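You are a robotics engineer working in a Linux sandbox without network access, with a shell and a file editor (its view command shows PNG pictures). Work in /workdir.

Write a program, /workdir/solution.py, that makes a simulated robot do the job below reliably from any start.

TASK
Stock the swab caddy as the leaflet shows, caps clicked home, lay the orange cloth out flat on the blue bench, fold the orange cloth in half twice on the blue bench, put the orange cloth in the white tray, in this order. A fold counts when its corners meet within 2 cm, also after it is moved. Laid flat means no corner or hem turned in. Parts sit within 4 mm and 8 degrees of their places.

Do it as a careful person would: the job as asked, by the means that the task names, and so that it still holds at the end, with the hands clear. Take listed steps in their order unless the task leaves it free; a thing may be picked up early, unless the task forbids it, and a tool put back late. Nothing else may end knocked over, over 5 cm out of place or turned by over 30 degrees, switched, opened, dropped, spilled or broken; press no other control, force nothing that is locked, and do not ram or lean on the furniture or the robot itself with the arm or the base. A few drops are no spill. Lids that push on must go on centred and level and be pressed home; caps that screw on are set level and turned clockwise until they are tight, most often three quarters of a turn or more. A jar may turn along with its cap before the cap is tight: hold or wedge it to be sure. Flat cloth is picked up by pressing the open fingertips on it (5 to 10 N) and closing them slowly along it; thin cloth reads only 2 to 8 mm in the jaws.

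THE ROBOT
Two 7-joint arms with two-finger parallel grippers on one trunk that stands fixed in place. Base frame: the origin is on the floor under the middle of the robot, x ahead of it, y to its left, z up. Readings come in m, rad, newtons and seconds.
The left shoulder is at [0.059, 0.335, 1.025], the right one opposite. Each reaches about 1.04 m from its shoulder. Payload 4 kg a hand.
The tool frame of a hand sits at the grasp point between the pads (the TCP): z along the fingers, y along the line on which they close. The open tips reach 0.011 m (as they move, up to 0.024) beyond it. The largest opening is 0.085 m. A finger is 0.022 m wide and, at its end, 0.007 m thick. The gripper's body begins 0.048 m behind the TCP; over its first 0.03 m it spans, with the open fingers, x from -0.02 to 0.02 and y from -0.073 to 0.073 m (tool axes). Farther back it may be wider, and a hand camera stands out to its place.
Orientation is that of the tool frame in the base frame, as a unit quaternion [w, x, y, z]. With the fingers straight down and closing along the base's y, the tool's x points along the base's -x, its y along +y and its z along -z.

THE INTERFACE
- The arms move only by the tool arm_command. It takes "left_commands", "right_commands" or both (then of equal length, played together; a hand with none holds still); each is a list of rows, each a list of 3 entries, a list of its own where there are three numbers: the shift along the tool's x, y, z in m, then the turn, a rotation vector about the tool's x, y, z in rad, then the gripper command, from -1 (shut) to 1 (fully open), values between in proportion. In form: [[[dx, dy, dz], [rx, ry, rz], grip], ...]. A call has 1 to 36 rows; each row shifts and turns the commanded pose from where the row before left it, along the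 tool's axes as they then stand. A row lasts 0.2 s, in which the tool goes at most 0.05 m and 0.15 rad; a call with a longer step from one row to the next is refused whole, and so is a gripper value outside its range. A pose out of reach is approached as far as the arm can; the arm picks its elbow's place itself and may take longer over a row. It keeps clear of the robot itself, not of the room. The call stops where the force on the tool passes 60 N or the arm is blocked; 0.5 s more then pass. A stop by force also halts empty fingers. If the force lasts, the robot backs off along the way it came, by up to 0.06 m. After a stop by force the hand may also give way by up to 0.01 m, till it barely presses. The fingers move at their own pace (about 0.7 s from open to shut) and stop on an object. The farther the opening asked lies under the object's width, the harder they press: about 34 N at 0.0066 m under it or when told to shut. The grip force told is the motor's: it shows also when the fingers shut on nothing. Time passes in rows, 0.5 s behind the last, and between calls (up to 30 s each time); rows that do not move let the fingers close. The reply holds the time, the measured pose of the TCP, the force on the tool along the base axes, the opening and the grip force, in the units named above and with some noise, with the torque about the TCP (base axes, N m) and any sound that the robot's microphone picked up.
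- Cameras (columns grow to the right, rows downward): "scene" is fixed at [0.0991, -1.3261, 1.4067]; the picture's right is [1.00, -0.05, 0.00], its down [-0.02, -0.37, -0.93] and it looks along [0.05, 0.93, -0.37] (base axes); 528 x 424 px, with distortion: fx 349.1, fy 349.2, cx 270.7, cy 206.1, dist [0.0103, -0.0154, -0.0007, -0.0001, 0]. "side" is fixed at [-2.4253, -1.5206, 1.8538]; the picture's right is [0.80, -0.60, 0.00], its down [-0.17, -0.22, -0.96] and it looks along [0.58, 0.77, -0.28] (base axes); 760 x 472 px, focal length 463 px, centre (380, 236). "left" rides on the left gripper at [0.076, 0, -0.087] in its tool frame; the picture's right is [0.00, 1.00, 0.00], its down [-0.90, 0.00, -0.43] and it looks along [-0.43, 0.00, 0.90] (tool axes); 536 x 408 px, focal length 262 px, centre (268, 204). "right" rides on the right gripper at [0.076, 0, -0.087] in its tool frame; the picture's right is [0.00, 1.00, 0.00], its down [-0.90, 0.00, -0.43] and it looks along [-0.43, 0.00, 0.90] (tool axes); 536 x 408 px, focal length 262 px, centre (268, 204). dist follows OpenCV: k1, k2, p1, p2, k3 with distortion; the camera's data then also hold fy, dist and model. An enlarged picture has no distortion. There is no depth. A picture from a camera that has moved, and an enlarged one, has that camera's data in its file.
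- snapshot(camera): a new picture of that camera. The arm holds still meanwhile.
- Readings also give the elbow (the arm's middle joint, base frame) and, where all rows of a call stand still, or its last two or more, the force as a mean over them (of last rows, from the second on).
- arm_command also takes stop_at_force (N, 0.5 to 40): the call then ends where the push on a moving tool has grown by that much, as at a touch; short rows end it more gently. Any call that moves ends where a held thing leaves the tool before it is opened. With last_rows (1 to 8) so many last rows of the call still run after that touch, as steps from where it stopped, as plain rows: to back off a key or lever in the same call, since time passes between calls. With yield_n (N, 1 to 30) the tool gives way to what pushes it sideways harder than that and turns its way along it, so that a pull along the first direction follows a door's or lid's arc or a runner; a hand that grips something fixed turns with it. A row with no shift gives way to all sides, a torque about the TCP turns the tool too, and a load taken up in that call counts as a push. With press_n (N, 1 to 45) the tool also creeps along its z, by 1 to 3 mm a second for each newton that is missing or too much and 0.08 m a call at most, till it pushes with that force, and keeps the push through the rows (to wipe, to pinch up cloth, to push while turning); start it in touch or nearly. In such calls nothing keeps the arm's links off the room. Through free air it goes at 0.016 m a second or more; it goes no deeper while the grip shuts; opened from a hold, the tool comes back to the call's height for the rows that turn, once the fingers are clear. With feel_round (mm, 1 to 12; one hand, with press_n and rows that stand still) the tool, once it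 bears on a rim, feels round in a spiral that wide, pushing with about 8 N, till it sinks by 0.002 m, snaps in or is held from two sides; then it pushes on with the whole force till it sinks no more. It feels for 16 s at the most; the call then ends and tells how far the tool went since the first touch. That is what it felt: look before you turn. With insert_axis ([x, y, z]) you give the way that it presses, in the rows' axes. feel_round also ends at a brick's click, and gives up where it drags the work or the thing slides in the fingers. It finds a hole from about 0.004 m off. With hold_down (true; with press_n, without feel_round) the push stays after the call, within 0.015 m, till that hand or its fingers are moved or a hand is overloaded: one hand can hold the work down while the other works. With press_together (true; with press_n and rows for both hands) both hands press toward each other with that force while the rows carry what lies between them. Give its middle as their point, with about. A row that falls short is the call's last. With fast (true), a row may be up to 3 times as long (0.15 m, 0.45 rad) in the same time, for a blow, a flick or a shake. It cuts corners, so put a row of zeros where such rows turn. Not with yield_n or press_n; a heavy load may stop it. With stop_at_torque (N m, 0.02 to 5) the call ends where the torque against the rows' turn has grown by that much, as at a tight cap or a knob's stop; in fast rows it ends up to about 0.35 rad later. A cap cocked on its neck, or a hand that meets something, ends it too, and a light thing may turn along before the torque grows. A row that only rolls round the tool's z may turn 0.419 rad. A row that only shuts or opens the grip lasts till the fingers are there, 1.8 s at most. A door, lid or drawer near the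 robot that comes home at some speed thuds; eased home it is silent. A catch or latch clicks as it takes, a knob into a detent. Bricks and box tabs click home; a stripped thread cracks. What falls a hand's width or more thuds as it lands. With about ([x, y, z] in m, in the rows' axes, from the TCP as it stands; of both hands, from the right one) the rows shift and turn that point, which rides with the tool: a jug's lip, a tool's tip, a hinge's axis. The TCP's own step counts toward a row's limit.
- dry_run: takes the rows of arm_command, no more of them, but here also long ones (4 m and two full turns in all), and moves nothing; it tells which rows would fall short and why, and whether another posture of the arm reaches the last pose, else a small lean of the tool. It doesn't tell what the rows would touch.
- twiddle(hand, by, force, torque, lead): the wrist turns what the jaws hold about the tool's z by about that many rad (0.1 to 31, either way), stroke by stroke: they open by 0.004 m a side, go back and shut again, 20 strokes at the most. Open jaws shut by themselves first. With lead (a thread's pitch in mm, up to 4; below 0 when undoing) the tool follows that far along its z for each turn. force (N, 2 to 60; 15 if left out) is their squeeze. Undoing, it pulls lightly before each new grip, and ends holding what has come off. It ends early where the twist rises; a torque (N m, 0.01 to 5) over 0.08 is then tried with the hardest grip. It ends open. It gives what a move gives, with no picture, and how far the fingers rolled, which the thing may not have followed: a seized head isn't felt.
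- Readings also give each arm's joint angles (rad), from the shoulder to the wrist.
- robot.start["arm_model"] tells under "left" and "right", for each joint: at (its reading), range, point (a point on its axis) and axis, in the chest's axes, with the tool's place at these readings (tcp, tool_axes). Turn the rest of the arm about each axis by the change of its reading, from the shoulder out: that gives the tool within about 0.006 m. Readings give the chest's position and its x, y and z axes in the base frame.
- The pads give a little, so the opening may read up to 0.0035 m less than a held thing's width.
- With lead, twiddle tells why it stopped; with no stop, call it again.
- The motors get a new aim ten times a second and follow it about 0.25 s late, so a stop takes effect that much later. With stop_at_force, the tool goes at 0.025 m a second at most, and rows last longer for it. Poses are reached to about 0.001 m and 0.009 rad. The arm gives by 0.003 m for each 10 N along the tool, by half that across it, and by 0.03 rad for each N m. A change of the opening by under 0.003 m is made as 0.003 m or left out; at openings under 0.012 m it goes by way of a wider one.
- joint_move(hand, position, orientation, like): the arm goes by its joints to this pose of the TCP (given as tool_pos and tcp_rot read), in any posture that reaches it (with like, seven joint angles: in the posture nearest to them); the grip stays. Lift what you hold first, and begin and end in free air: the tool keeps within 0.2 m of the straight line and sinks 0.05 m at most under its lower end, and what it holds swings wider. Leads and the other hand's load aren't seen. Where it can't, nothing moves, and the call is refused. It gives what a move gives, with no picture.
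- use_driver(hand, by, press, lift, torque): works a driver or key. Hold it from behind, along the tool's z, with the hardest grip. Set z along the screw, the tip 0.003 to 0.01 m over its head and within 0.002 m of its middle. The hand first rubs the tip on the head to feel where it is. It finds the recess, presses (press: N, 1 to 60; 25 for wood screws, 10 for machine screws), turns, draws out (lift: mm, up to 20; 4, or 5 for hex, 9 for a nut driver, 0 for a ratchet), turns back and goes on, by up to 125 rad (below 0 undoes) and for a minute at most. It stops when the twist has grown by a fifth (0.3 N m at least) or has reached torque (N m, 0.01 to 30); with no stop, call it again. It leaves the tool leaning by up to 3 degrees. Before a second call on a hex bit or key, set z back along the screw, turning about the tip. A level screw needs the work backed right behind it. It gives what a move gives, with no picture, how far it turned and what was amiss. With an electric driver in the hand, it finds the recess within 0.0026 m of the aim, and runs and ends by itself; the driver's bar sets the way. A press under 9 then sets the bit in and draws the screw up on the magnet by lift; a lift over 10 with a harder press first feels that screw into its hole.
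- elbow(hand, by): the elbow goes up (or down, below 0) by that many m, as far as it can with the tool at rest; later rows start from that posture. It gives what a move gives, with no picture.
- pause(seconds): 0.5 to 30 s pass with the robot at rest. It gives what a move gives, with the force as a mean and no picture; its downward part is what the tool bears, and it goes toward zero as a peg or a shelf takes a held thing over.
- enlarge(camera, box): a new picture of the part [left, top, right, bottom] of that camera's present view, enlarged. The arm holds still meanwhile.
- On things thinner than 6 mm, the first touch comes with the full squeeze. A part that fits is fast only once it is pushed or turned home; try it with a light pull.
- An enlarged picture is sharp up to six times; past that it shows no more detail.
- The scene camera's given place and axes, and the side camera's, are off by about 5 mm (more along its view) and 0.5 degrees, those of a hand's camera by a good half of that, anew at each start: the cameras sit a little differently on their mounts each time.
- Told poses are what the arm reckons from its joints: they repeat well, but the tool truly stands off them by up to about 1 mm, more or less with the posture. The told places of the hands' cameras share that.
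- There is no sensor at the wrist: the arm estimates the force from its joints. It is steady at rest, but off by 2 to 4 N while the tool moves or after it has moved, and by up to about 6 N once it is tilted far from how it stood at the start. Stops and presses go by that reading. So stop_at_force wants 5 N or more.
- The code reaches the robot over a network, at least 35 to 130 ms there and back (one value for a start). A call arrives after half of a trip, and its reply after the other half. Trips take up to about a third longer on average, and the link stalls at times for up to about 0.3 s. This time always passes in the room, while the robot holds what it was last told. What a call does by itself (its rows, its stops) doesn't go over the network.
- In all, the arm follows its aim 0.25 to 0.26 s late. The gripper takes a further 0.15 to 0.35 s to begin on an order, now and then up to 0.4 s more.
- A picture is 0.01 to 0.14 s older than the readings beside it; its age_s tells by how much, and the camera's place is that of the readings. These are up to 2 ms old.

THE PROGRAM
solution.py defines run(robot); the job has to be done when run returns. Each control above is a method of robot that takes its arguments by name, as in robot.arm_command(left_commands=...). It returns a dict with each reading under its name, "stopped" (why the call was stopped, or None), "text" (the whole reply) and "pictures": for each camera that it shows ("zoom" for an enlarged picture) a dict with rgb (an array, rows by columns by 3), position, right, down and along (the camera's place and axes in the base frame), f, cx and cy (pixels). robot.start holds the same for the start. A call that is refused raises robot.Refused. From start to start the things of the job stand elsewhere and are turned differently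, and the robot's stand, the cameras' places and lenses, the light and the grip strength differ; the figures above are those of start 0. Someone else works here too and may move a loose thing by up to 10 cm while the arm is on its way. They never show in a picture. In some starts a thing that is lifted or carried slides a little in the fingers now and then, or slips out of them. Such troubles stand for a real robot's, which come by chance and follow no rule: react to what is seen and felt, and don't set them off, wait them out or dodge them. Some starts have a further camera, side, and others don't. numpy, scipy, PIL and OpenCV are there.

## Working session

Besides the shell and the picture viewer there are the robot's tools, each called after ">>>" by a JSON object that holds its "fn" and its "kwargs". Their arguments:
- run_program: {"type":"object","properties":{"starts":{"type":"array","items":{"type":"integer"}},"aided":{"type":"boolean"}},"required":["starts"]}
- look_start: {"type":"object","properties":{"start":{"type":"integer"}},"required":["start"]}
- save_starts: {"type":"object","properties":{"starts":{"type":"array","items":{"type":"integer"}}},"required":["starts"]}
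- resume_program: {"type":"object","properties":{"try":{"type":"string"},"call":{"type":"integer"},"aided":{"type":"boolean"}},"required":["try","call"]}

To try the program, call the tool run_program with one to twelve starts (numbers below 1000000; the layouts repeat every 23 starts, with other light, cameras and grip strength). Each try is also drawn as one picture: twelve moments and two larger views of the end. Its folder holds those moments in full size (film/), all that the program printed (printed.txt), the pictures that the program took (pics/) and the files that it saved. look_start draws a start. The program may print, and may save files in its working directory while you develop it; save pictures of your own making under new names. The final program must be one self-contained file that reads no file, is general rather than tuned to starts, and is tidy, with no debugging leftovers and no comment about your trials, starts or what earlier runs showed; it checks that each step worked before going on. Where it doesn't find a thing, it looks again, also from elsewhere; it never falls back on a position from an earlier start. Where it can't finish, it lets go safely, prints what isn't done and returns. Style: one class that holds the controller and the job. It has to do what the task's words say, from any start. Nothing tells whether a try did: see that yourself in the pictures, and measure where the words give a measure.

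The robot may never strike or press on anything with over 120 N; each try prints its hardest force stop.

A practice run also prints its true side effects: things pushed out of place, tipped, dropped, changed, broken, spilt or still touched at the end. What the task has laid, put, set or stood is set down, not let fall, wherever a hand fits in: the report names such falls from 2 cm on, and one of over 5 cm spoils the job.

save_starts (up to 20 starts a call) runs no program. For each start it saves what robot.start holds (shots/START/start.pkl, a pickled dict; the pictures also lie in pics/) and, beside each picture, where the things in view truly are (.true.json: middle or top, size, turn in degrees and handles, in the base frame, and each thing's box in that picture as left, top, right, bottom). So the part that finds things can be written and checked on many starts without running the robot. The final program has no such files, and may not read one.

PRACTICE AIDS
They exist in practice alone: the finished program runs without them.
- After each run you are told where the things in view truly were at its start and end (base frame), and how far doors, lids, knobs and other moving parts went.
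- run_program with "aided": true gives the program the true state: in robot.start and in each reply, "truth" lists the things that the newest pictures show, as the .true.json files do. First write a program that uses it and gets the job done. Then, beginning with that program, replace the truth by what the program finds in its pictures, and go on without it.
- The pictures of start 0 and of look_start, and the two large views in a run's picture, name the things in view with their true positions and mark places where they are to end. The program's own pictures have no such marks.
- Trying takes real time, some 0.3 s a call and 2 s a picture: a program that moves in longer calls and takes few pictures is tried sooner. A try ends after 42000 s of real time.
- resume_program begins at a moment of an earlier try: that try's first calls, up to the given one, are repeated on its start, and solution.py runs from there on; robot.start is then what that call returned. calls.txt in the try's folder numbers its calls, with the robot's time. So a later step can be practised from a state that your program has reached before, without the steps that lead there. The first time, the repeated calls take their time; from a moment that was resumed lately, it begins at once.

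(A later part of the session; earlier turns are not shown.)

View /workdir/v/m_left0.png

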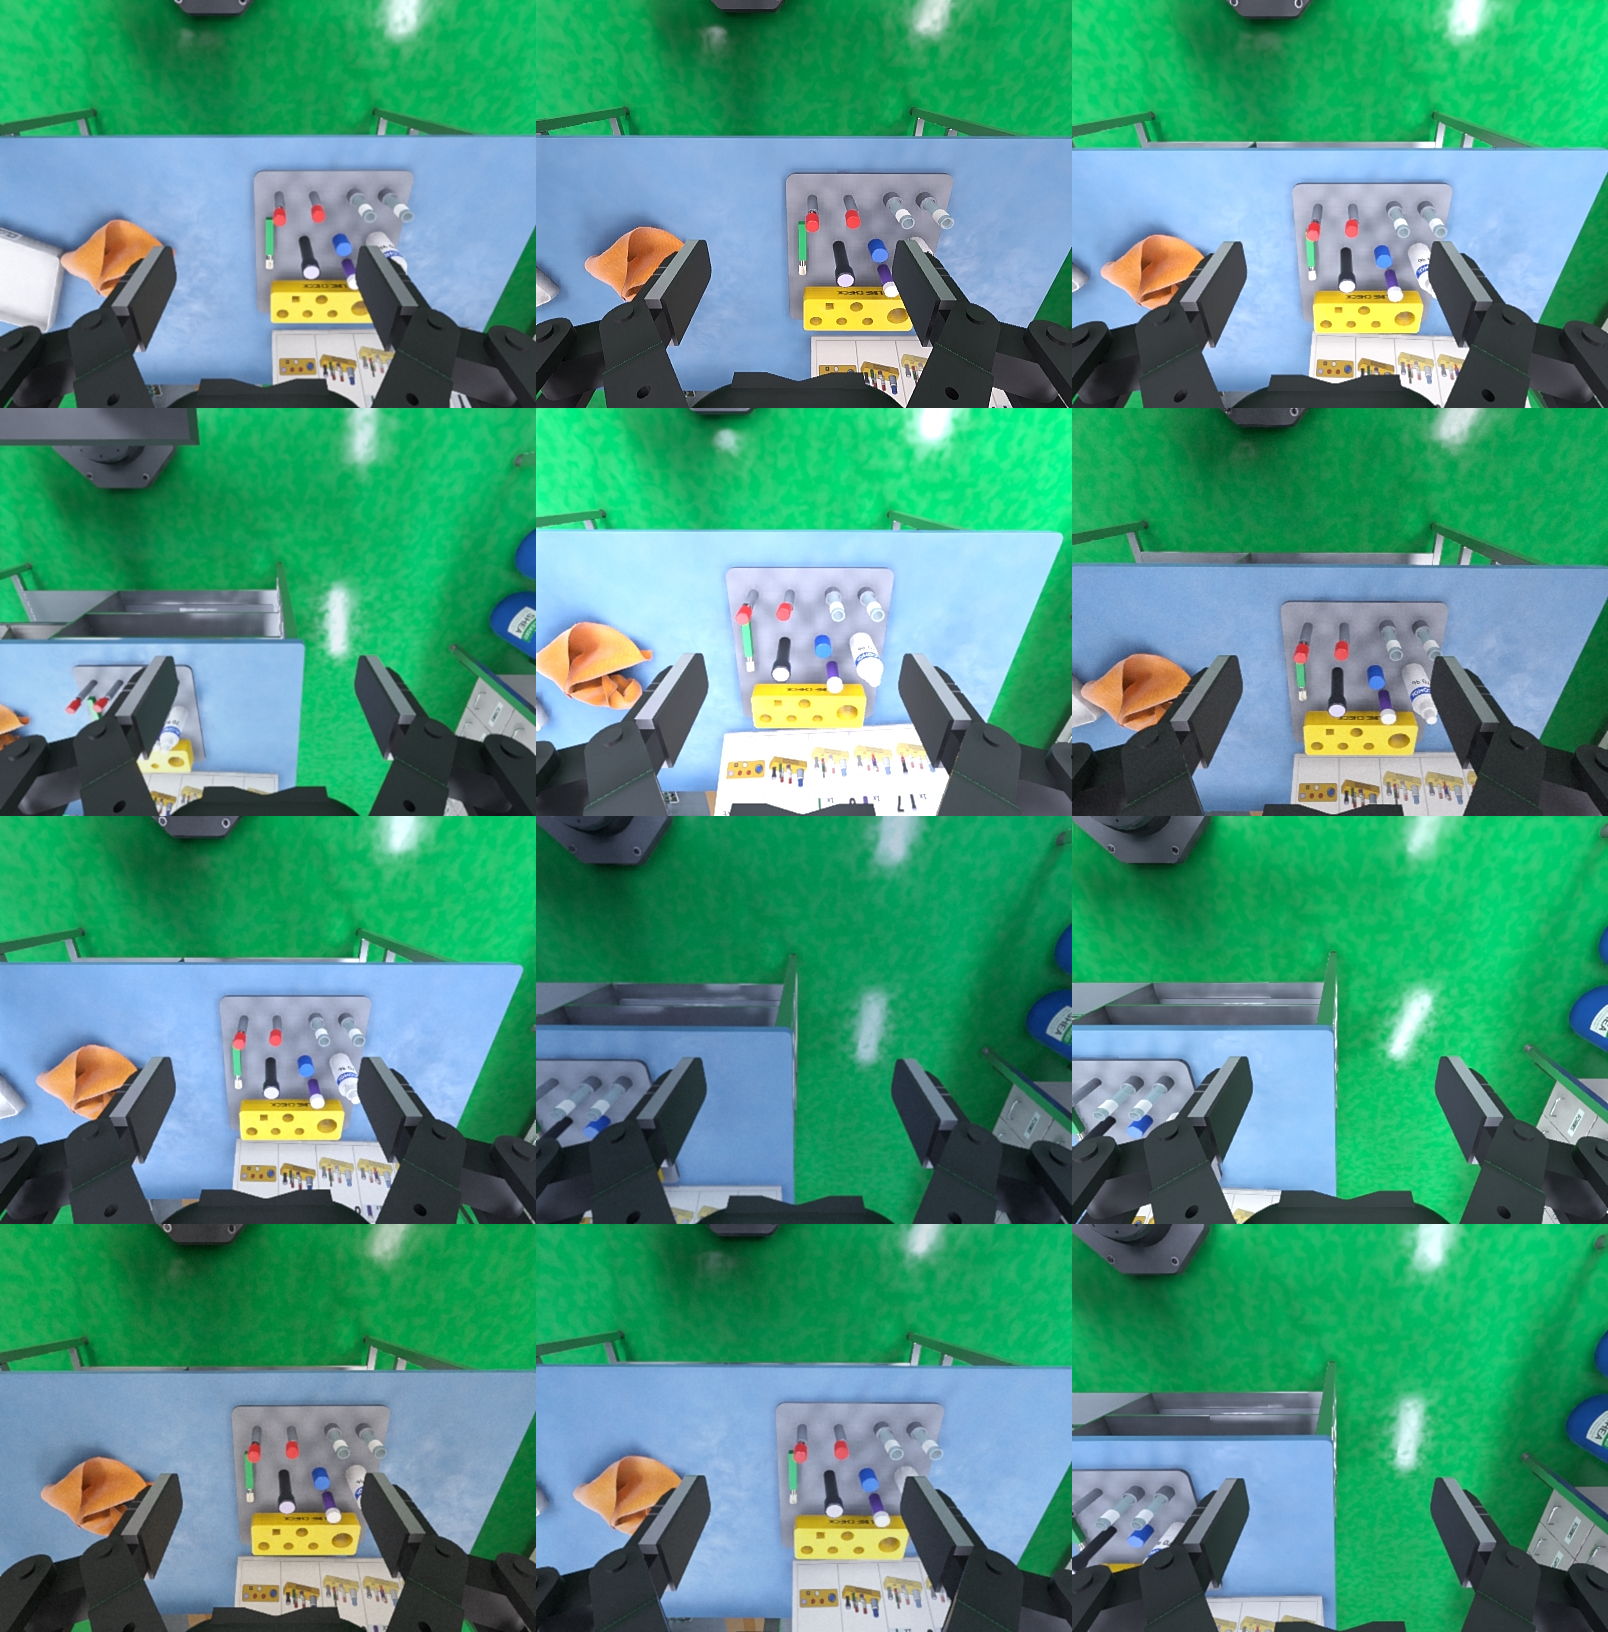

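```bash
cd /workdir; cat > base.py <<'E'
import numpy as np, cv2, pickle
from scipy.spatial.transform import Rotation as Rot, Slerp

def rot_of(q): return Rot.from_quat([q[1],q[2],q[3],q[0]])
def quat_of(R):
    q=R.as_quat(); return [float(q[3]),float(q[0]),float(q[1]),float(q[2])]
DOWN=rot_of([0,0,1,0])
def down(yaw=0.,pitch=0.,roll=0.):
    """pitch>0: fingers point forward (+x before yaw)"""
    return Rot.from_euler('z',yaw)*Rot.from_euler('y',-pitch)*Rot.from_euler('x',roll)*DOWN
def grip_of(w): return float(np.clip(w/0.085*2-1,-1,1))
class B:
    def __init__(s,robot):
        s.r=robot; s.last=robot.start; s.n=0
        s.grip={h:grip_of(robot.start[h+'_opening']) for h in ('left','right')}
    def pose(s,h): return np.array(s.last[h+'_tool_pos']),rot_of(s.last[h+'_tcp_rot'])
    def rows(s,h,way,step=0.04,turn=0.12):
        p,R=s.pose(h); out=[]
        for w in way:
            p1=p if w[0] is None else np.array(w[0],float); R1=R if w[1] is None else w[1]
            if len(w)>2 and w[2] is not None: s.grip[h]=w[2]
            rv=(R.inv()*R1).as_rotvec()
            n=max(1,int(np.ceil(max(np.linalg.norm(p1-p)/step,np.linalg.norm(rv)/turn))))
            for i in range(n):
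                Ri=R*Rot.from_rotvec(rv*i/n)
                out.append([Ri.inv().apply((p1-p)/n).tolist(),(rv/n).tolist(),s.grip[h]])
            p,R=p1,R1
        return out
    def go(s,h,way,step=0.04,turn=0.12,**k):
        rows=s.rows(h,way,step,turn)
        for i in range(0,len(rows),36):
            s.last=s.r.arm_command(**{h+'_commands':rows[i:i+36]},**k)
            if s.last['stopped']: print('stopped',s.last['stopped']); break
        return s.last
    def snap(s,cam,name,box=None):
        r=s.r.snapshot(camera=cam) if box is None else s.r.enlarge(camera=cam,box=box)
        p=r['pictures'][cam if box is None else 'zoom']
        pickle.dump((p,{k:v for k,v in r.items() if k!='pictures'}),open(name+'.pkl','wb'))
        cv2.imwrite(name+'.png',p['rgb'][:,:,::-1]); return p
E
cat > e1.py <<'E'
def run(robot):
    b=B(robot)
    r=b.go('left',[([0.72,0.29,1.05],down(0,0.6))])
    print(r['text']); print(r.keys(), list(r['pictures']))
    b.snap('left','a0')
    b.snap('left','a1',[100,60,440,320])
    r=b.go('left',[([0.80,0.29,0.98],down(0,0.75))])
    b.snap('left','a2')
    for i,(x,y) in enumerate([(0,40),(170,40),(330,40),(100,160),(260,160)]):
        b.snap('left',f'a3_{i}',[x,y,x+200,y+150])
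    r=b.go('left',[([0.80,0.29,0.98],down(0,-0.44))])
    print(r['text'])
    b.snap('left','b0')
    b.snap('left','b1',[120,60,420,300])
    r=b.go('left',[([0.68,0.29,0.95],down(0,0))])
    b.snap('left','b2')
    r=b.go('left',[([0.55,0.29,0.90],down(0,0.6))])
    b.snap('left','b3')
    b.snap('left','b4',[150,100,390,280])
    r=b.go('right',[([0.75,-0.08,1.0],down(0,-0.3))])
    b.snap('right','c0')
    b.snap('right','c1',[170,110,370,290])
    b.snap('scene','s1',[320,150,500,300])
    print(r['text'])
E
cat base.py e1.py > solution.py
```

```text
(no output)
```

>>> {"fn": "run_program", "kwargs": {"starts": [0], "aided": true}}

```text
start 0: the program ran to its end; ended at 15 s after 22 calls; force stops 0; side effects: none; picture: runs/003_start0/film.png
truly, at the start (base frame, m): alcohol spray middle [0.685, 0.375, 0.799], turned -90.0 degrees; swab tube middle [0.6, 0.375, 0.785], turned -90.0 degrees; swab tube middle [0.6, 0.325, 0.785], turned -90.0 degrees; inspection torch middle [0.685, 0.25, 0.79], turned -90.0 degrees; die brush middle [0.689, 0.19, 0.754], turned -90.0 degrees; test strip vial middle [0.733, 0.33, 0.776], turned -90.0 degrees; spray cap middle [0.685, 0.312, 0.762], turned -90.0 degrees; test swab middle [0.599, 0.258, 0.786], turned -90.0 degrees; test swab middle [0.602, 0.204, 0.786], turned -90.0 degrees; orange cloth middle [0.745, -0.081, 0.76], its own corners [[0.823, -0.037, 0.741], [0.801, -0.12, 0.741], [0.777, -0.109, 0.786], [0.709, 0.019, 0.741]], 24% lying open; blue bench top [0.81, 0.05, 0.74], turned -90.0 degrees; white tray top [0.756, -0.316, 0.744], turned -116.0 degrees; caddy board middle [0.71, 0.29, 0.769], turned -90.0 degrees; swab caddy middle [0.81, 0.29, 0.765], turned -90.0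 degrees
truly, at the end (base frame, m): alcohol spray middle [0.685, 0.375, 0.799], turned -90.0 degrees; swab tube middle [0.6, 0.375, 0.785], turned -90.0 degrees; swab tube middle [0.6, 0.325, 0.785], turned -90.0 degrees; inspection torch middle [0.685, 0.25, 0.79], turned -90.0 degrees; die brush middle [0.689, 0.19, 0.754], turned -90.0 degrees; test strip vial middle [0.733, 0.33, 0.776], turned -90.0 degrees; spray cap middle [0.685, 0.312, 0.762], turned -90.0 degrees; test swab middle [0.599, 0.258, 0.786], turned -90.0 degrees; test swab middle [0.602, 0.204, 0.786], turned -90.0 degrees; orange cloth middle [0.745, -0.081, 0.76], its own corners [[0.823, -0.037, 0.741], [0.801, -0.12, 0.741], [0.777, -0.109, 0.786], [0.709, 0.019, 0.741]], 24% lying open; blue bench top [0.81, 0.05, 0.74], turned -90.0 degrees; white tray top [0.756, -0.316, 0.744], turned -116.0 degrees; caddy board middle [0.71, 0.29, 0.769], turned -90.0 degrees; swab caddy middle [0.81, 0.29, 0.765], turned -90.0 degrees; cloth tray middle [0.756, -0.316, 0.752], turned -116.0 degrees
.283, 1.484, 2.47]
right_elbow: [0.18, -0.3841, 1.425]
left joints allow a turn about the tool's z of: [0.698, -6.283]
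chest position: [-0.0001, -0.0002, 1.0248]
chest axes: [[1.0, 0.0, 0.0], [0.0, 1.0, 0.0], [0.0, 0.0, 1.0]]
dict_keys(['stopped', 'text', 'time', 'left_tool_pos', 'left_tcp_rot', 'left_force', 'left_ft_torque', 'left_opening', 'left_grip_force', 'left_joint angles', 'left_elbow', 'right_tool_pos', 'right_tcp_rot', 'right_force', 'right_ft_torque', 'right_opening', 'right_grip_force', 'right_joint angles', 'right_elbow', "left joints allow a turn about the tool's z of", 'chest position', 'chest axes', 'truth', 'pictures']) []
time: 6.7
left_tool_pos: [0.7999, 0.2903, 0.9798]
left_tcp_rot: [0.09, 0.001, 0.996, 0.001]
left_force: [0.8, 0.2, -1.1]
left_ft_torque: [-0.15, 0.15, -0.06]
left_opening: 0.0852
left_grip_force: 0.0
left_joint angles: [0.03, 1.175, -0.559, 0.12, 0.555, 1.686, 3.049]
left_elbow: [0.447, 0.3251, 1.1901]
left hand out of reach, approached as far as the arm can: row 6 (row 6: joint 7 at its end (1 is at the shoulder); short by 0.0 m and 0.122 rad)
right_tool_pos: [0.4216, -0.1839, 1.0894]
right_tcp_rot: [0.0, 0.001, 1.0, 0.0]
right_force: [-0.4, -0.3, -0.4]
right_ft_torque: [0.05, -0.03, 0.12]
right_opening: 0.0852
right_grip_force: 0.0
right_joint angles: [-0.356, 0.33, -1.026, 1.487, 0.283, 1.484, 2.47]
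right_elbow: [0.18, -0.3841, 1.425]
left joints allow a turn about the tool's z of: [0.0, -6.109]
chest position: [-0.0001, -0.0002, 1.0248]
chest axes: [[1.0, 0.0, 0.0], [0.0, 1.0, 0.0], [0.0, 0.0, 1.0]]
time: 14.8
left_tool_pos: [0.5502, 0.2884, 0.9008]
left_tcp_rot: [0.293, -0.001, 0.956, 0.0]
left_force: [1.5, 1.8, 0.8]
left_ft_torque: [-0.35, 0.34, -0.13]
left_opening: 0.0852
left_grip_force: 0.1
left_joint angles: [-0.227, 0.398, -0.456, 2.19, 1.627, 0.251, 1.445]
left_elbow: [0.2149, 0.3722, 1.4139]
right_tool_pos: [0.6265, -0.1192, 1.0332]
right_tcp_rot: [-0.093, 0.001, 0.996, 0.001]
right_force: [-1.2, 0.1, 0.9]
right_ft_torque: [-0.06, -0.22, -0.12]
right_opening: 0.0852
right_grip_force: 0.1
right_joint angles: [0.264, 1.045, -0.55, 0.251, 0.412, 2.049, 2.707]
right_elbow: [0.4111, -0.2419, 1.239]
right hand out of reach, approached as far as the arm can: row 6 (row 6: joint 6 at its end (1 is at the shoulder); short by 0.015 m and 0.017 rad)
right joints allow a turn about the tool's z of: [5.76, -0.349]
chest position: [-0.0001, -0.0002, 1.0248]
chest axes: [[1.0, 0.0, 0.0], [0.0, 1.0, 0.0], [0.0, 0.0, 1.0]]
```

```bash
cd /workdir; ls runs/003_start0 runs/003_start0/*/; cat runs/003_start0/calls.txt; cat runs/003_start0/printed.txt | head -30; python3 -c "
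from PIL import Image
import glob
for f in sorted(glob.glob('runs/003_start0/*.png')): print(f,Image.open(f).size)"
```

```text
runs/003_start0:
a0.pkl
a0.png
a1.pkl
a1.png
a2.pkl
a2.png
a3_0.pkl
a3_0.png
a3_1.pkl
a3_1.png
a3_2.pkl
a3_2.png
a3_3.pkl
a3_3.png
a3_4.pkl
a3_4.png
b0.pkl
b0.png
b1.pkl
b1.png
b2.pkl
b2.png
b3.pkl
b3.png
b4.pkl
b4.png
c0.pkl
c0.png
c1.pkl
c1.png
calls.txt
film
film.png
pics
printed.txt
s1.pkl
s1.png
solution.py

runs/003_start0/film/:
00_0s.png
01_0s.png
02_7s.png
03_7s.png
04_7s.png
05_7s.png
06_12s.png
07_12s.png
08_12s.png
09_12s.png
10_15s.png
11_15s.png

runs/003_start0/pics/:
000_left.json
000_left.png
000_right.json
000_right.png
000_scene.json
000_scene.png
000_side.json
000_side.png
002_left.json
002_left.png
003_zoom.json
003_zoom.png
005_left.json
005_left.png
006_zoom.json
006_zoom.png
007_zoom.json
007_zoom.png
008_zoom.json
008_zoom.png
009_zoom.json
009_zoom.png
010_zoom.json
010_zoom.png
013_left.json
013_left.png
014_zoom.json
014_zoom.png
016_left.json
016_left.png
019_left.json
019_left.png
020_zoom.json
020_zoom.png
022_right.json
022_right.png
023_zoom.json
023_zoom.png
024_zoom.json
024_zoom.png
1 1.8 s arm_command
2 2.0 s snapshot
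3 2.2 s enlarge
4 3.6 s arm_command
5 3.7 s snapshot
6 3.9 s enlarge
7 4.0 s enlarge
8 4.2 s enlarge
9 4.3 s enlarge
10 4.5 s enlarge
11 6.7 s arm_command
12 6.9 s snapshot
13 7.0 s enlarge
14 8.8 s arm_command
15 9.0 s snapshot
16 11.9 s arm_command
17 12.0 s snapshot
18 12.2 s enlarge
19 14.8 s arm_command
20 14.9 s snapshot
21 15.1 s enlarge
22 15.2 s enlarge
time: 1.8
left_tool_pos: [0.7206, 0.2899, 1.0505]
left_tcp_rot: [0.293, 0.001, 0.956, -0.003]
left_force: [-0.3, 1.2, -0.2]
left_ft_torque: [-0.36, 0.07, -0.05]
left_opening: 0.0852
left_grip_force: 0.0
left_joint angles: [-0.304, 0.546, -0.635, 1.393, 0.597, 0.759, 2.651]
left_elbow: [0.263, 0.401, 1.3859]
right_tool_pos: [0.4216, -0.1838, 1.0894]
right_tcp_rot: [0.0, 0.0, 1.0, 0.0]
right_force: [0.0, 0.0, 0.3]
right_ft_torque: [0.08, 0.03, -0.04]
right_opening: 0.0852
right_grip_force: 0.0
right_joint angles: [-0.358, 0.33, -1.028, 1.487, 0.283, 1.484, 2.47]
right_elbow: [0.18, -0.3841, 1.425]
left joints allow a turn about the tool's z of: [0.698, -6.283]
chest position: [-0.0001, -0.0002, 1.0248]
chest axes: [[1.0, 0.0, 0.0], [0.0, 1.0, 0.0], [0.0, 0.0, 1.0]]
dict_keys(['stopped', 'text', 'time', 'left_tool_pos', 'left_tcp_rot', 'left_force', 'left_ft_torque', 'left_opening', 'left_grip_force', 'left_joint angles', 'left_elbow', 'right_tool_pos', 'right_tcp_rot', 'right_force', 'right_ft_torque', 'right_opening', 'right_grip_force', 'right_joint angles', 'right_elbow', "left joints allow a turn about the tool's z of", 'chest position', 'chest axes', 'truth', 'pictures']) []
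time: 6.7
left_tool_pos: [0.7999, 0.2903, 0.9798]
left_tcp_rot: [0.09, 0.001, 0.996, 0.001]
left_force: [0.8, 0.2, -1.1]
left_ft_torque: [-0.15, 0.15, -0.06]
left_opening: 0.0852
left_grip_force: 0.0
left_joint angles: [0.03, 1.175, -0.559, 0.12, 0.555, 1.686, 3.049]
left_elbow: [0.447, 0.3251, 1.1901]
runs/003_start0/a0.png (536, 408)
runs/003_start0/a1.png (536, 408)
runs/003_start0/a2.png (536, 408)
runs/003_start0/a3_0.png (536, 408)
runs/003_start0/a3_1.png (536, 408)
runs/003_start0/a3_2.png (536, 408)
runs/003_start0/a3_3.png (536, 408)
runs/003_start0/a3_4.png (536, 408)
runs/003_start0/b0.png (536, 408)
runs/003_start0/b1.png (536, 408)
runs/003_start0/b2.png (536, 408)
runs/003_start0/b3.png (536, 408)
runs/003_start0/b4.png (536, 408)
runs/003_start0/c0.png (536, 408)
runs/003_start0/c1.png (536, 408)
runs/003_start0/film.png (1280, 1000)
runs/003_start0/s1.png (528, 425)
```

View /workdir/runs/003_start0/film.png

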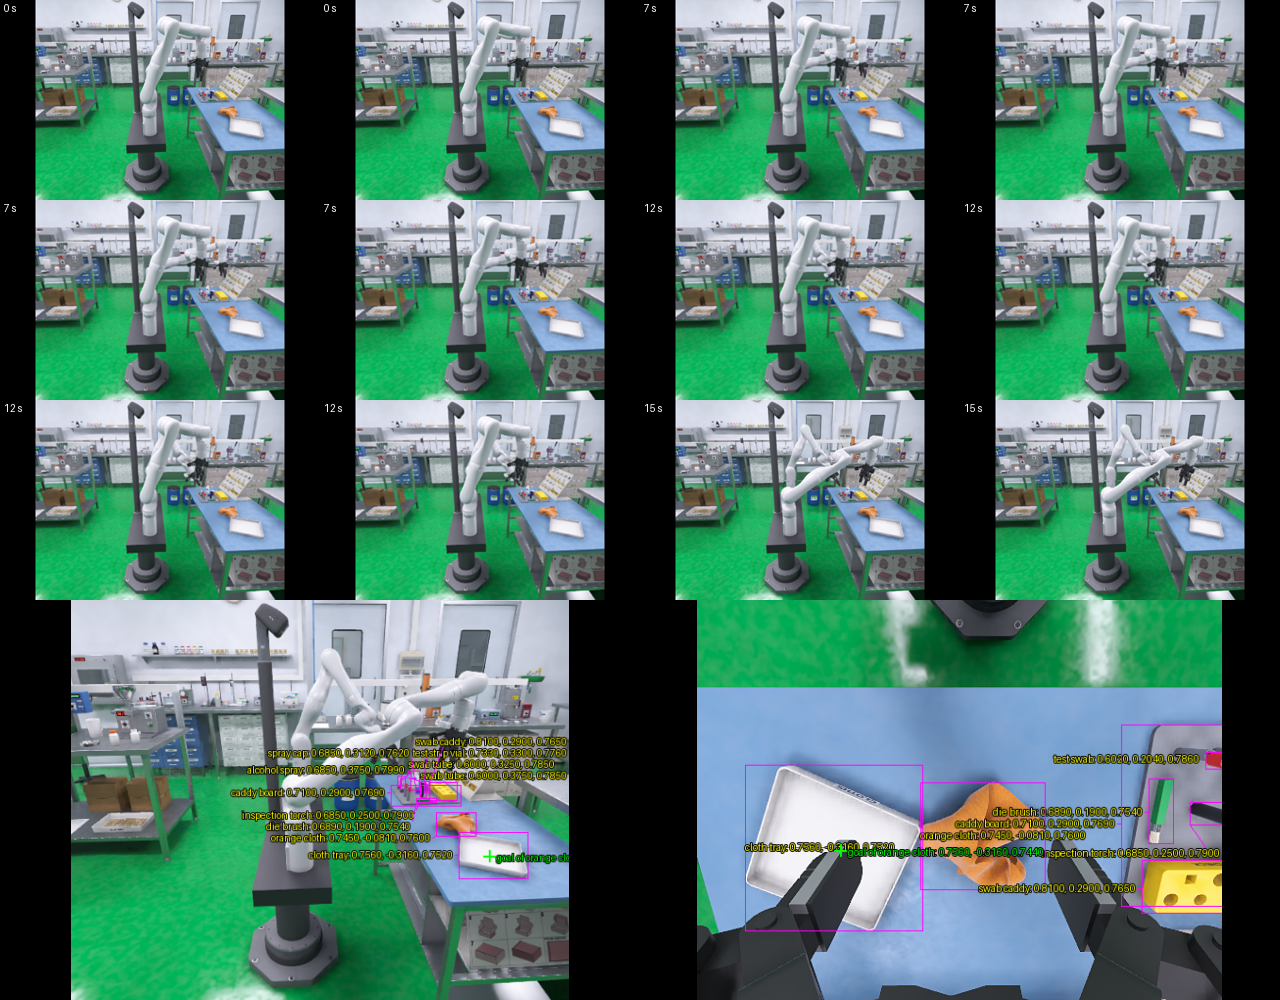

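```bash
cd /workdir; cat > mont.py <<'E'
import sys
from PIL import Image, ImageDraw
def mont(out,files,cols=3,rot=0,scale=1.0):
    ims=[Image.open(f).convert('RGB') for f in files]
    if rot: ims=[i.rotate(rot,expand=True) for i in ims]
    if scale!=1: ims=[i.resize((int(i.width*scale),int(i.height*scale)),Image.LANCZOS) for i in ims]
    w=max(i.width for i in ims);h=max(i.height for i in ims)
    rows=(len(ims)+cols-1)//cols
    M=Image.new('RGB',(w*min(cols,len(ims)),h*rows))
    for k,(i,f) in enumerate(zip(ims,files)):
        M.paste(i,((k%cols)*w,(k//cols)*h)); d=ImageDraw.Draw(M)
        t=f.split('/')[-1][:-4]
        if len(set(x.split('/')[1] for x in files if '/' in x))>1: t=f.split('/')[1]+' '+t
        d.rectangle([(k%cols)*w,(k//cols)*h,(k%cols)*w+6*len(t)+4,(k//cols)*h+12],fill='black')
        d.text(((k%cols)*w+2,(k//cols)*h),t,fill='yellow')
    M.save(out)
if __name__=='__main__':
    import argparse
    a=argparse.ArgumentParser(); a.add_argument('files',nargs='+'); a.add_argument('-o',default='v/m.png'); a.add_argument('-c',type=int,default=3); a.add_argument('-r',type=int,default=0); a.add_argument('-s',type=float,default=1)
    a=a.parse_args(); mont(a.o,a.files,a.c,a.r,a.s)
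E
R=runs/003_start0; python3 mont.py -r 180 $R/a0.png $R/a1.png $R/a2.png $R/a3_{0,1,2,3,4}.png; python3 mont.py -o v/m2.png -r 180 $R/b?.png $R/c1.png
```

```text
(no output)
```

View /workdir/v/m.png

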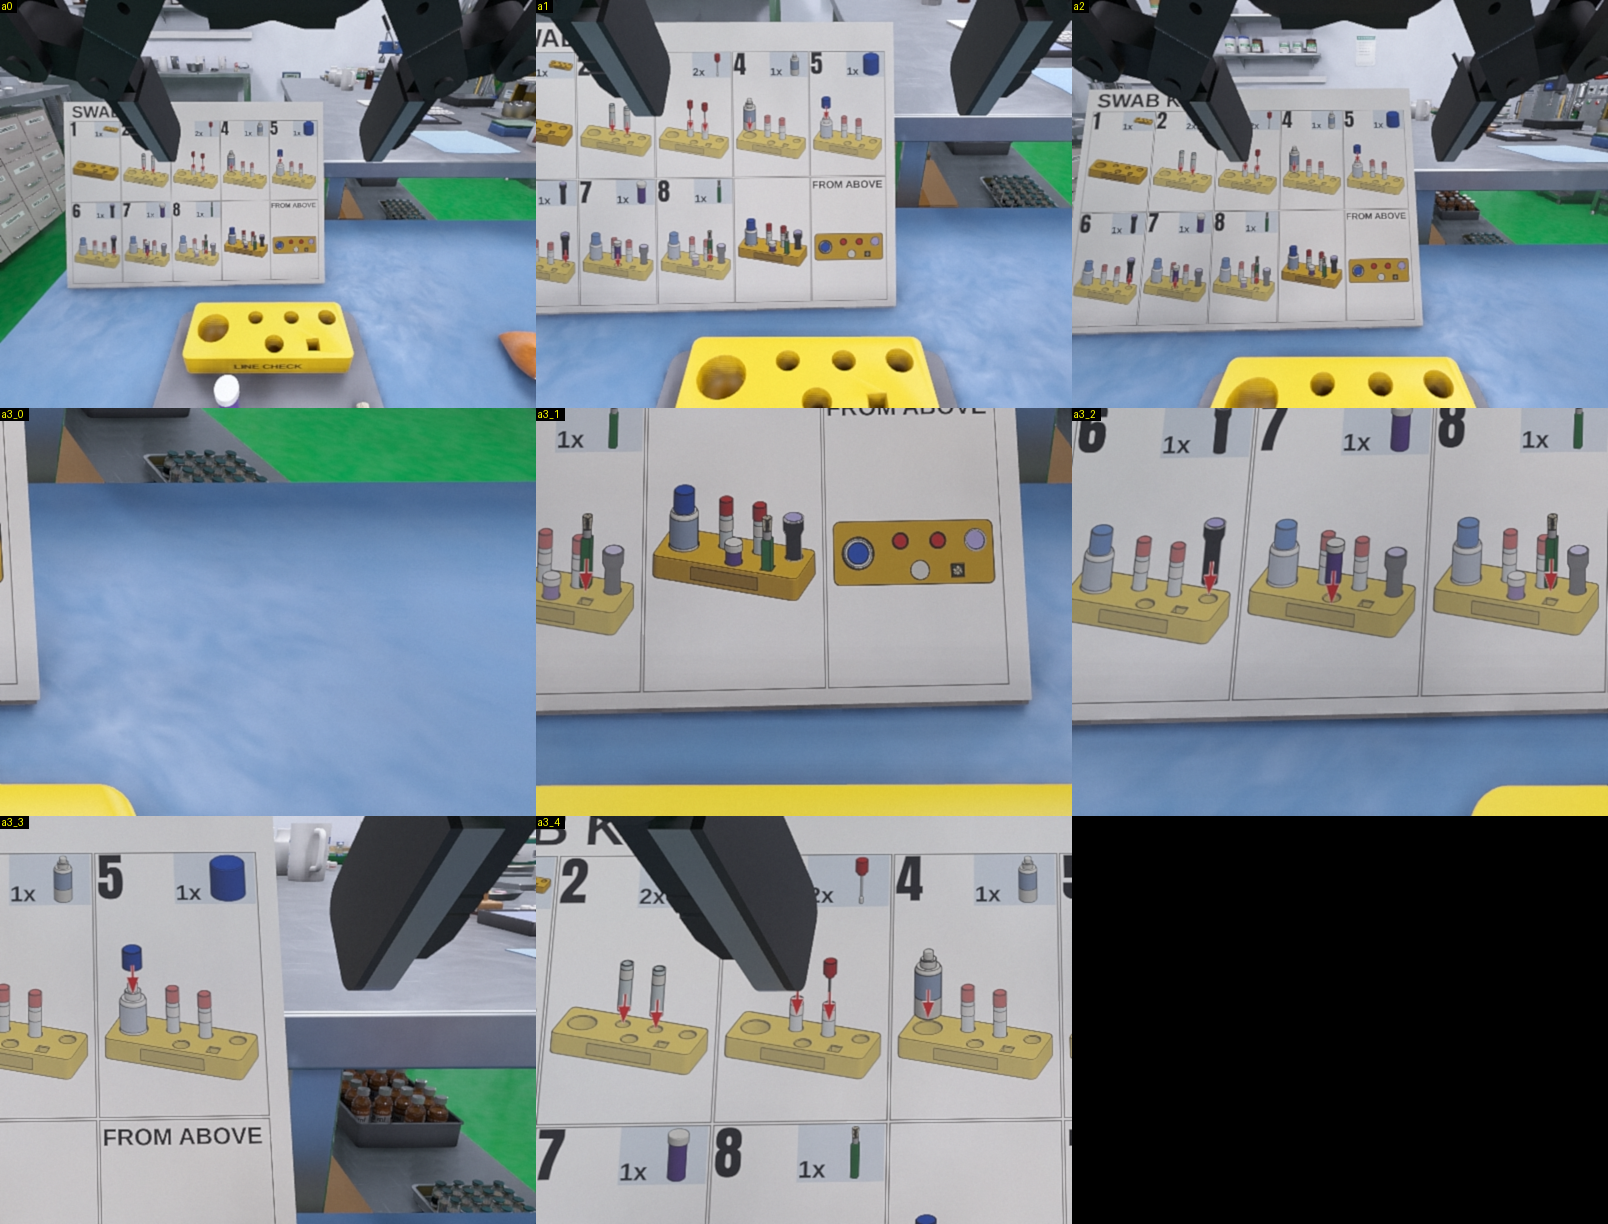

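View /workdir/v/m2.png

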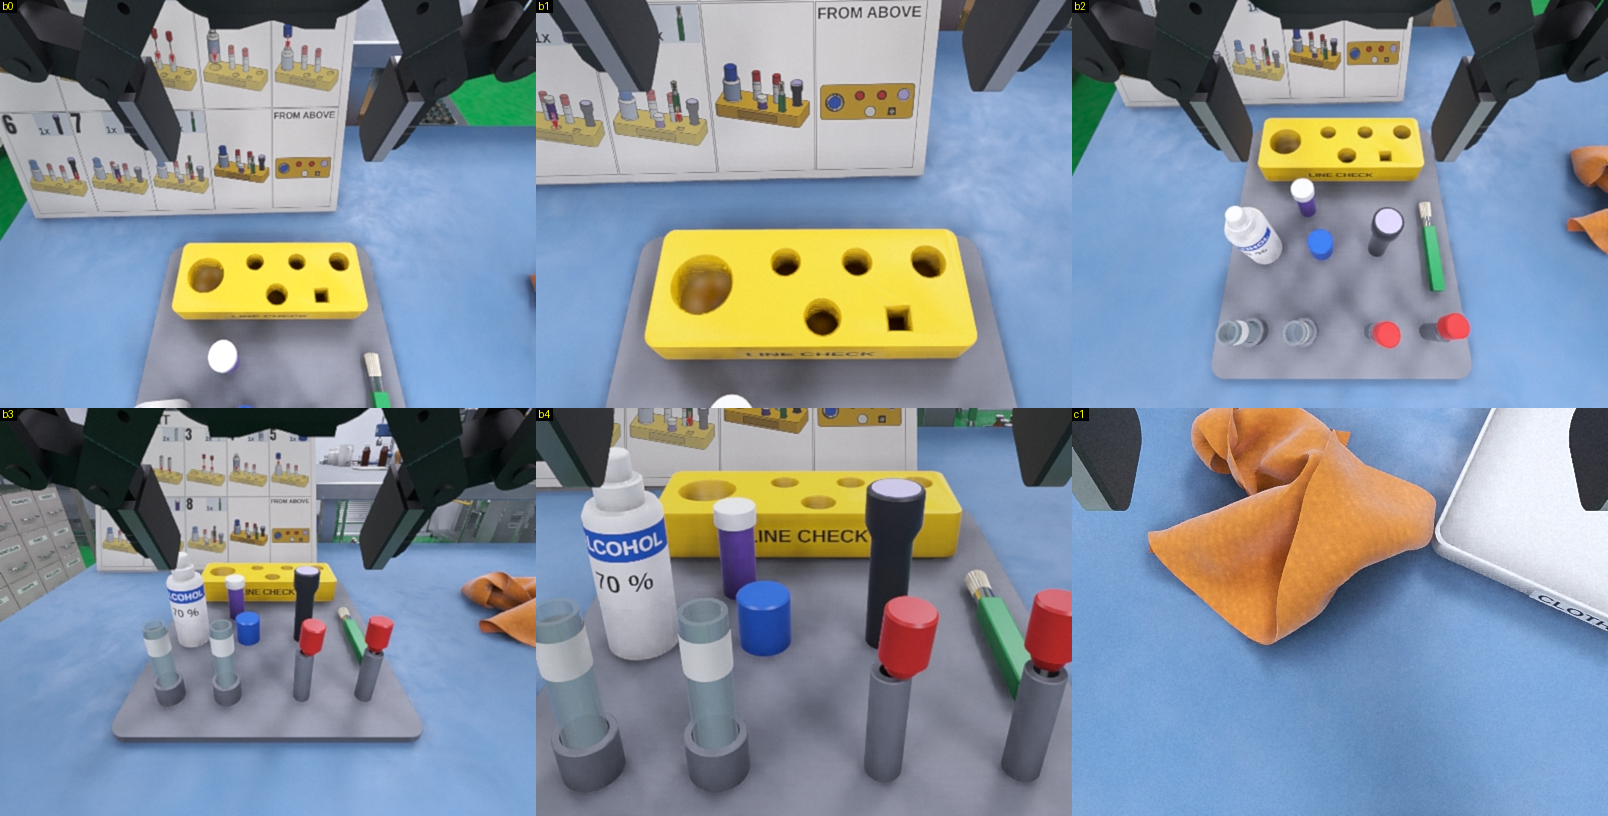

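```bash
cd /workdir; python3 - <<'E'
import pickle,numpy as np
for s in range(23):
    d=pickle.load(open(f'shots/{s}/start.pkl','rb'))
    p=d['pictures']
    print(s,[(c,p[c]['f'],p[c]['rgb'].shape[:2],'dist' in p[c]) for c in p], np.round(p['scene']['position'],2), d['left_tcp_rot'],d['left_joint angles'])
E
cat > kin.py <<'E'
import numpy as np,pickle
from scipy.spatial.transform import Rotation as Rot
from scipy.optimize import least_squares
from base import *
d=pickle.load(open('/workdir/shots/0/start.pkl','rb'))
M=d['arm_model']; C=np.array(d['chest position'])
def fk(h,q,pts=False):
    m=M[h]; R=np.eye(3); t=np.zeros(3); P=[]
    for i in range(7):
        a=np.array(m['axis'][i]); a/=np.linalg.norm(a); p=np.array(m['point'][i])
        P.append(R@p+t+C)
        Ri=Rot.from_rotvec(a*(q[i]-m['at'][i])).as_matrix()
        t=R@(p-Ri@p)+t; R=R@Ri
    pos=R@np.array(m['tcp'])+t+C; Rt=R@np.array(m['tool_axes']).T
    return (pos,Rt,P) if pts else (pos,Rt)
def ik(h,p,R,q0=None):
    m=M[h]; rg=np.array(m['range']); q0=np.array(m['at'] if q0 is None else q0)
    def f(q):
        a,b=fk(h,q); return np.r_[a-p,0.3*Rot.from_matrix(b@R.as_matrix().T).as_rotvec(),0.001*(q-q0)]
    r=least_squares(f,np.clip(q0,rg[:,0]+1e-3,rg[:,1]-1e-3),bounds=(rg[:,0],rg[:,1]))
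    return r.x,np.linalg.norm(r.fun[:6])
if __name__=='__main__':
    p,R,P=fk('left',M['left']['at'],True); print(p,R,[np.linalg.norm(P[i+1]-P[i]) for i in range(6)],np.linalg.norm(p-P[5]),P[1])
E
python3 kin.py
```

```text
0 [('scene', 349.1, (424, 528), True), ('right', 262.1, (408, 536), False), ('left', 262.1, (408, 536), False), ('side', 463.1, (472, 760), False)] [ 0.1  -1.33  1.41] [0.0, 0.0, 1.0, 0.0] [-0.134, 0.496, -0.731, 1.337, 0.326, 1.429, 2.559]
1 [('scene', 236.7, (424, 528), True), ('right', 262.1, (408, 536), False), ('left', 262.1, (408, 536), False), ('side', 317.1, (472, 760), False)] [-1.52 -1.    2.13] [0.0, 0.001, 1.0, 0.001] [-0.225, 0.541, -0.88, 1.395, 0.417, 1.396, 2.489]
2 [('scene', 293.7, (424, 528), True), ('right', 262.1, (408, 536), False), ('left', 262.1, (408, 536), False), ('side', 422.5, (472, 760), False)] [-1.65 -1.45  1.89] [0.0, 0.0, 1.0, 0.0] [-0.08, 0.356, -0.412, 1.491, 0.143, 1.325, 2.8]
3 [('scene', 302.0, (424, 528), True), ('right', 262.1, (408, 536), False), ('left', 262.1, (408, 536), False), ('side', 349.6, (472, 760), False)] [-1.32 -1.48  2.1 ] [0.0, 0.0, 1.0, 0.0] [-0.707, 0.077, 0.087, 1.604, -0.007, 1.461, -2.347]
4 [('scene', 462.6, (424, 528), True), ('right', 262.1, (408, 536), False), ('left', 262.1, (408, 536), False), ('side', 335.9, (472, 760), False)] [-0.17 -2.1   1.63] [0.0, 0.0, 1.0, 0.0] [-0.387, 0.511, -0.815, 1.368, 0.368, 1.417, 2.724]
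5 [('scene', 313.4, (424, 528), True), ('right', 262.1, (408, 536), False), ('left', 262.1, (408, 536), False), ('side', 461.8, (472, 760), False)] [-1.14 -1.45  2.26] [0.0, 0.001, 1.0, 0.0] [-0.209, 0.37, -0.553, 1.562, 0.201, 1.267, 2.768]
6 [('scene', 423.8, (424, 528), True), ('right', 262.1, (408, 536), False), ('left', 262.1, (408, 536), False), ('side', 447.0, (472, 760), False)] [-0.53 -2.1   1.76] [0.0, 0.0, 1.0, 0.0] [-0.307, 0.396, -0.759, 1.433, 0.272, 1.419, 2.69]
7 [('scene', 255.3, (424, 528), True), ('right', 262.1, (408, 536), False), ('left', 262.1, (408, 536), False), ('side', 379.8, (472, 760), False)] [-0.95 -1.2   2.03] [-0.002, 0.0, 1.0, 0.0] [-0.764, 0.421, 0.033, 1.442, -0.01, 1.283, -2.346]
8 [('scene', 339.6, (424, 528), True), ('right', 262.1, (408, 536), False), ('left', 262.1, (408, 536), False), ('side', 481.6, (472, 760), False)] [-0.68 -1.73  1.57] [0.0, 0.0, 1.0, 0.0] [-0.721, 0.424, 0.089, 1.452, -0.038, 1.267, -2.328]
9 [('scene', 289.4, (424, 528), True), ('right', 262.1, (408, 536), False), ('left', 262.1, (408, 536), False), ('side', 386.5, (472, 760), False)] [-1.31 -1.48  2.1 ] [0.003, 0.0, 1.0, 0.001] [-0.429, 0.572, -1.138, 1.435, 0.52, 1.457, 2.44]
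10 [('scene', 423.4, (424, 528), True), ('right', 262.1, (408, 536), False), ('left', 262.1, (408, 536), False), ('side', 431.6, (472, 760), False)] [-0.54 -2.1   1.74] [0.0, 0.0, 1.0, -0.001] [-0.309, 0.539, -0.951, 1.433, 0.438, 1.391, 2.489]
11 [('scene', 400.8, (424, 528), True), ('right', 262.1, (408, 536), False), ('left', 262.1, (408, 536), False), ('side', 476.8, (472, 760), False)] [-0.7  -2.08  1.79] [0.0, 0.0, 1.0, 0.0] [-0.768, 0.419, 0.014, 1.438, -0.005, 1.286, -2.358]
12 [('scene', 238.0, (424, 528), True), ('right', 262.1, (408, 536), False), ('left', 262.1, (408, 536), False), ('side', 413.7, (472, 760), False)] [-1.51 -1.04  2.03] [0.0, 0.0, 1.0, 0.0] [-0.175, 0.557, -0.869, 1.332, 0.419, 1.438, 2.47]
13 [('scene', 377.4, (424, 528), True), ('right', 262.1, (408, 536), False), ('left', 262.1, (408, 536), False), ('side', 444.6, (472, 760), False)] [ 1.67 -0.11  2.01] [0.0, 0.0, 1.0, -0.001] [-0.127, 0.483, -0.695, 1.356, 0.305, 1.41, 2.581]
14 [('scene', 335.1, (424, 528), True), ('right', 262.1, (408, 536), False), ('left', 262.1, (408, 536), False), ('side', 554.1, (472, 760), False)] [1.83 0.21 2.09] [0.0, 0.0, 1.0, 0.001] [-0.761, 0.086, 0.03, 1.609, -0.002, 1.445, -2.353]
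15 [('scene', 285.0, (424, 528), True), ('right', 262.1, (408, 536), False), ('left', 262.1, (408, 536), False), ('side', 356.7, (472, 760), False)] [-1.61 -1.42  1.97] [0.0, 0.0, 1.0, 0.0] [-0.737, 0.093, 0.049, 1.667, -0.003, 1.382, -2.356]
16 [('scene', 326.1, (424, 528), True), ('right', 262.1, (408, 536), False), ('left', 262.1, (408, 536), False), ('side', 325.2, (472, 760), False)] [-2.3  -1.57  1.93] [0.001, 0.001, 1.0, 0.001] [0.052, 0.239, -0.464, 1.449, 0.108, 1.478, 2.627]
17 [('scene', 420.0, (424, 528), True), ('right', 262.1, (408, 536), False), ('left', 262.1, (408, 536), False), ('side', 407.0, (472, 760), False)] [-0.57 -2.    2.09] [0.0, 0.001, 1.0, 0.001] [-0.358, 0.435, -0.826, 1.529, 0.328, 1.321, 2.642]
18 [('scene', 310.0, (424, 528), True), ('right', 262.1, (408, 536), False), ('left', 262.1, (408, 536), False), ('side', 346.5, (472, 760), False)] [ 0.97 -0.89  1.73] [0.0, 0.0, 1.0, 0.0] [-0.759, 0.424, 0.031, 1.456, -0.014, 1.262, -2.351]
19 [('scene', 359.5, (424, 528), True), ('right', 262.1, (408, 536), False), ('left', 262.1, (408, 536), False), ('side', 416.0, (472, 760), False)] [-0.38 -1.65  1.89] [0.0, 0.0, 1.0, 0.0] [-0.731, 0.419, 0.075, 1.436, -0.031, 1.286, -2.334]
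20 [('scene', 327.2, (424, 528), True), ('right', 262.1, (408, 536), False), ('left', 262.1, (408, 536), False), ('side', 546.0, (472, 760), False)] [ 1.21 -0.75  1.66] [0.0, 0.001, 1.0, 0.001] [-0.735, 0.101, 0.044, 1.717, -0.003, 1.321, -2.361]
21 [('scene', 287.7, (424, 528), True), ('right', 262.1, (408, 536), False), ('left', 262.1, (408, 536), False), ('side', 368.7, (472, 760), False)] [-1.63 -1.41  2.02] [0.0, 0.0, 1.0, 0.0] [-0.12, 0.403, -0.532, 1.468, 0.206, 1.326, 2.716]
22 [('scene', 455.0, (424, 528), True), ('right', 262.1, (408, 536), False), ('left', 262.1, (408, 536), False), ('side', 334.4, (472, 760), False)] [-0.29 -2.08  1.79] [0.0, 0.0, 1.0, 0.0] [-0.744, 0.099, 0.051, 1.705, -0.005, 1.337, -2.346]
[0.5101 0.1864 1.0454] [[-1.e+00 -4.e-04 -2.e-04]
 [-4.e-04  1.e+00  1.e-04]
 [ 2.e-04  1.e-04 -1.e+00]] [np.float64(0.12851124464419442), np.float64(0.21050650821292918), np.float64(0.21045106319522347), np.float64(0.20854740468296412), np.float64(0.10592025302084579), np.float64(0.16750005970148188)] 0.30950008077543384 [0.0592 0.3351 1.0248]
```

```bash
cd /workdir; cat > base.py <<'E'
import numpy as np, cv2, pickle
from scipy.spatial.transform import Rotation as Rot, Slerp
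np.set_printoptions(precision=4,suppress=True,linewidth=160)
def rot_of(q): return Rot.from_quat([q[1],q[2],q[3],q[0]])
def quat_of(R):
    q=R.as_quat(); return [float(q[3]),float(q[0]),float(q[1]),float(q[2])]
DOWN=rot_of([0,1,0,0])
def down(yaw=0.,pitch=0.,roll=0.):
    """degrees; pitch>0: fingers point forward (+x before yaw); camera on the far side"""
    return Rot.from_euler('z',yaw,degrees=True)*Rot.from_euler('y',-pitch,degrees=True)*Rot.from_euler('x',roll,degrees=True)*DOWN
def grip_of(w): return float(np.clip(w/0.085*2-1,-1,1))
LIKE={'left':[-0.1,0.5,-0.6,1.4,0.3,1.1,-0.5],'right':[-0.1,0.5,-0.6,1.4,0.3,1.1,-0.5]}
class B:
    def __init__(s,robot):
        s.r=robot; s.last=robot.start; s.n=0; s.truth=robot.start.get('truth')
        s.grip={h:(grip_of(robot.start[h+'_opening']) if robot.start[h+'_grip_force']<5 else -1) for h in ('left','right')}
    def pose(s,h): return np.array(s.last[h+'_tool_pos']),rot_of(s.last[h+'_tcp_rot'])
    def rows2(s,ways,step=0.04,turn=0.12):
        """ways: list of dict hand->(p,R,grip)"""
        hands=sorted({h for w in ways for h in w}); cur={h:s.pose(h) for h in hands}; out={h:[] for h in hands}
        for w in ways:
            seg={};n=w.get('n',1) if False else 1
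            for h in hands:
                p,R=cur[h]; a=w.get(h,(None,None))
                p1=p if a[0] is None else np.array(a[0],float); R1=R if a[1] is None else a[1]
                if len(a)>2 and a[2] is not None: s.grip[h]=a[2]
                rv=(R.inv()*R1).as_rotvec(); seg[h]=(p,R,p1,rv); cur[h]=(p1,R1)
                n=max(n,int(np.ceil(max(np.linalg.norm(p1-p)/step,np.linalg.norm(rv)/turn))))
            for h in hands:
                p,R,p1,rv=seg[h]
                for i in range(n):
                    Ri=R*Rot.from_rotvec(rv*i/n)
                    out[h].append([Ri.inv().apply((p1-p)/n).tolist(),(rv/n).tolist(),s.grip[h]])
        return out
    def play(s,rows,**k):
        n=len(next(iter(rows.values())))
        for i in range(0,n,36):
            s.last=s.r.arm_command(**{h+'_commands':rows[h][i:i+36] for h in rows},**k)
            for l in s.last['text'].split('\n'):
                if not any(l.startswith(x) for x in ('time','left_','right_','chest','left joints','right joints','truth')): print('   |',l[:300])
            if s.last['stopped']: print('stopped',s.last['stopped']); break
        return s.last
    def go2(s,ways,step=0.04,turn=0.12,**k): return s.play(s.rows2(ways,step,turn),**k)
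    def go(s,h,way,step=0.04,turn=0.12,**k): return s.go2([{h:w} for w in way],step,turn,**k)
    def hold(s,h,grips,**k):
        s.grip[h]=grips[-1]
        return s.play({h:[[[0,0,0],[0,0,0],g] for g in grips]},**k)
    def jm(s,h,p,R,like=None):
        s.last=s.r.joint_move(hand=h,position=list(map(float,p)),orientation=quat_of(R),like=like or LIKE[h]); return s.last
    def st(s,h,tag=''):
        l=s.last; print(tag,h,'t',l['time'],l[h+'_tool_pos'],'F',l[h+'_force'],'op',l[h+'_opening'],l[h+'_grip_force'],'q',l[h+'_joint angles'])
    def thing(s,name):
        return [t for t in s.truth if t['name']==name]
    def cloth(s,tag=''):
        for t in s.thing('orange cloth'): print(tag,'cloth',t['own_corners'],'open',t['lies_open'],'top',t['top_z'])
    def snap(s,cam,name,box=None):
        r=s.r.snapshot(camera=cam) if box is None else s.r.enlarge(camera=cam,box=[int(x) for x in box])
        if r.get('truth'): s.truth=r['truth']
        p=r['pictures'][cam if box is None else 'zoom']
        pickle.dump((p,{k:v for k,v in r.items() if k!='pictures'}),open(name+'.pkl','wb'))
        cv2.imwrite(name+'.png',p['rgb'][:,:,::-1]); return p
E
python3 - <<'E'
from kin import *
for h,sg in (('left',1),('right',-1)):
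    print(h,M[h]['at'],ik(h,np.array([0.55,0.25*sg,1.0]),down(0,10),LIKE[h]))
E
cat > e2.py <<'E'
def run(robot):
    b=B(robot)
    b.jm('left',[0.55,0.25,1.0],down(0,10)); b.st('left')
    b.jm('right',[0.55,-0.25,1.0],down(0,10)); b.st('right')
    b.go('right',[([0.70,-0.08,0.98],down(20,25))]); b.st('right')
    b.snap('right','a0'); b.cloth()
    b.snap('right','a1',[168,128,368,280])
    b.go('right',[([0.55,-0.25,1.0],down(0,10))])
    c=np.array(b.thing('orange cloth')[0]['own_corners'][3])
    R=down(-30,15)
    p=c+[0.002,-0.018,0]
    b.go('left',[([p[0],p[1],0.9],R,grip_of(0.03)),([p[0],p[1],0.78],R)]); b.st('left')
    b.snap('left','a2')
    b.go('left',[([p[0],p[1],0.745],R)],step=0.005,stop_at_force=6); b.st('left')
    b.snap('left','a3')
    b.hold('left',[grip_of(0.03)]*3+[grip_of(w) for w in np.linspace(0.03,0,10)]+[-1]*3,press_n=7); b.st('left')
    b.snap('left','a4'); b.cloth()
    b.go('left',[([p[0],p[1],0.80],R)],step=0.02); b.st('left')
    b.snap('left','a5'); b.cloth()
    b.go('left',[([0.68,0.0,1.15],down(-30,30))],step=0.03); b.st('left')
    b.snap('left','a6'); b.cloth()
    b.snap('scene','a7',[330,120,480,270]); b.cloth()
    robot.pause(seconds=2)
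    b.snap('scene','a8',[330,120,480,270]); b.cloth()
E
cat base.py e2.py > solution.py
```

```text
left [-0.13422, 0.4955, -0.73199, 1.3371, 0.32673, 1.4303, 2.55918] (array([-0.2116,  0.427 , -0.5729,  1.5584,  0.3183,  1.0679, -0.4337]), np.float64(1.533545198094078e-06))
right [-0.35675, 0.33004, -1.02713, 1.48615, 0.28222, 1.48301, 2.46999] (array([-0.2109,  0.427 , -0.5729,  1.5582,  0.3185,  1.0679, -0.4345]), np.float64(1.5280725188891759e-06))
```

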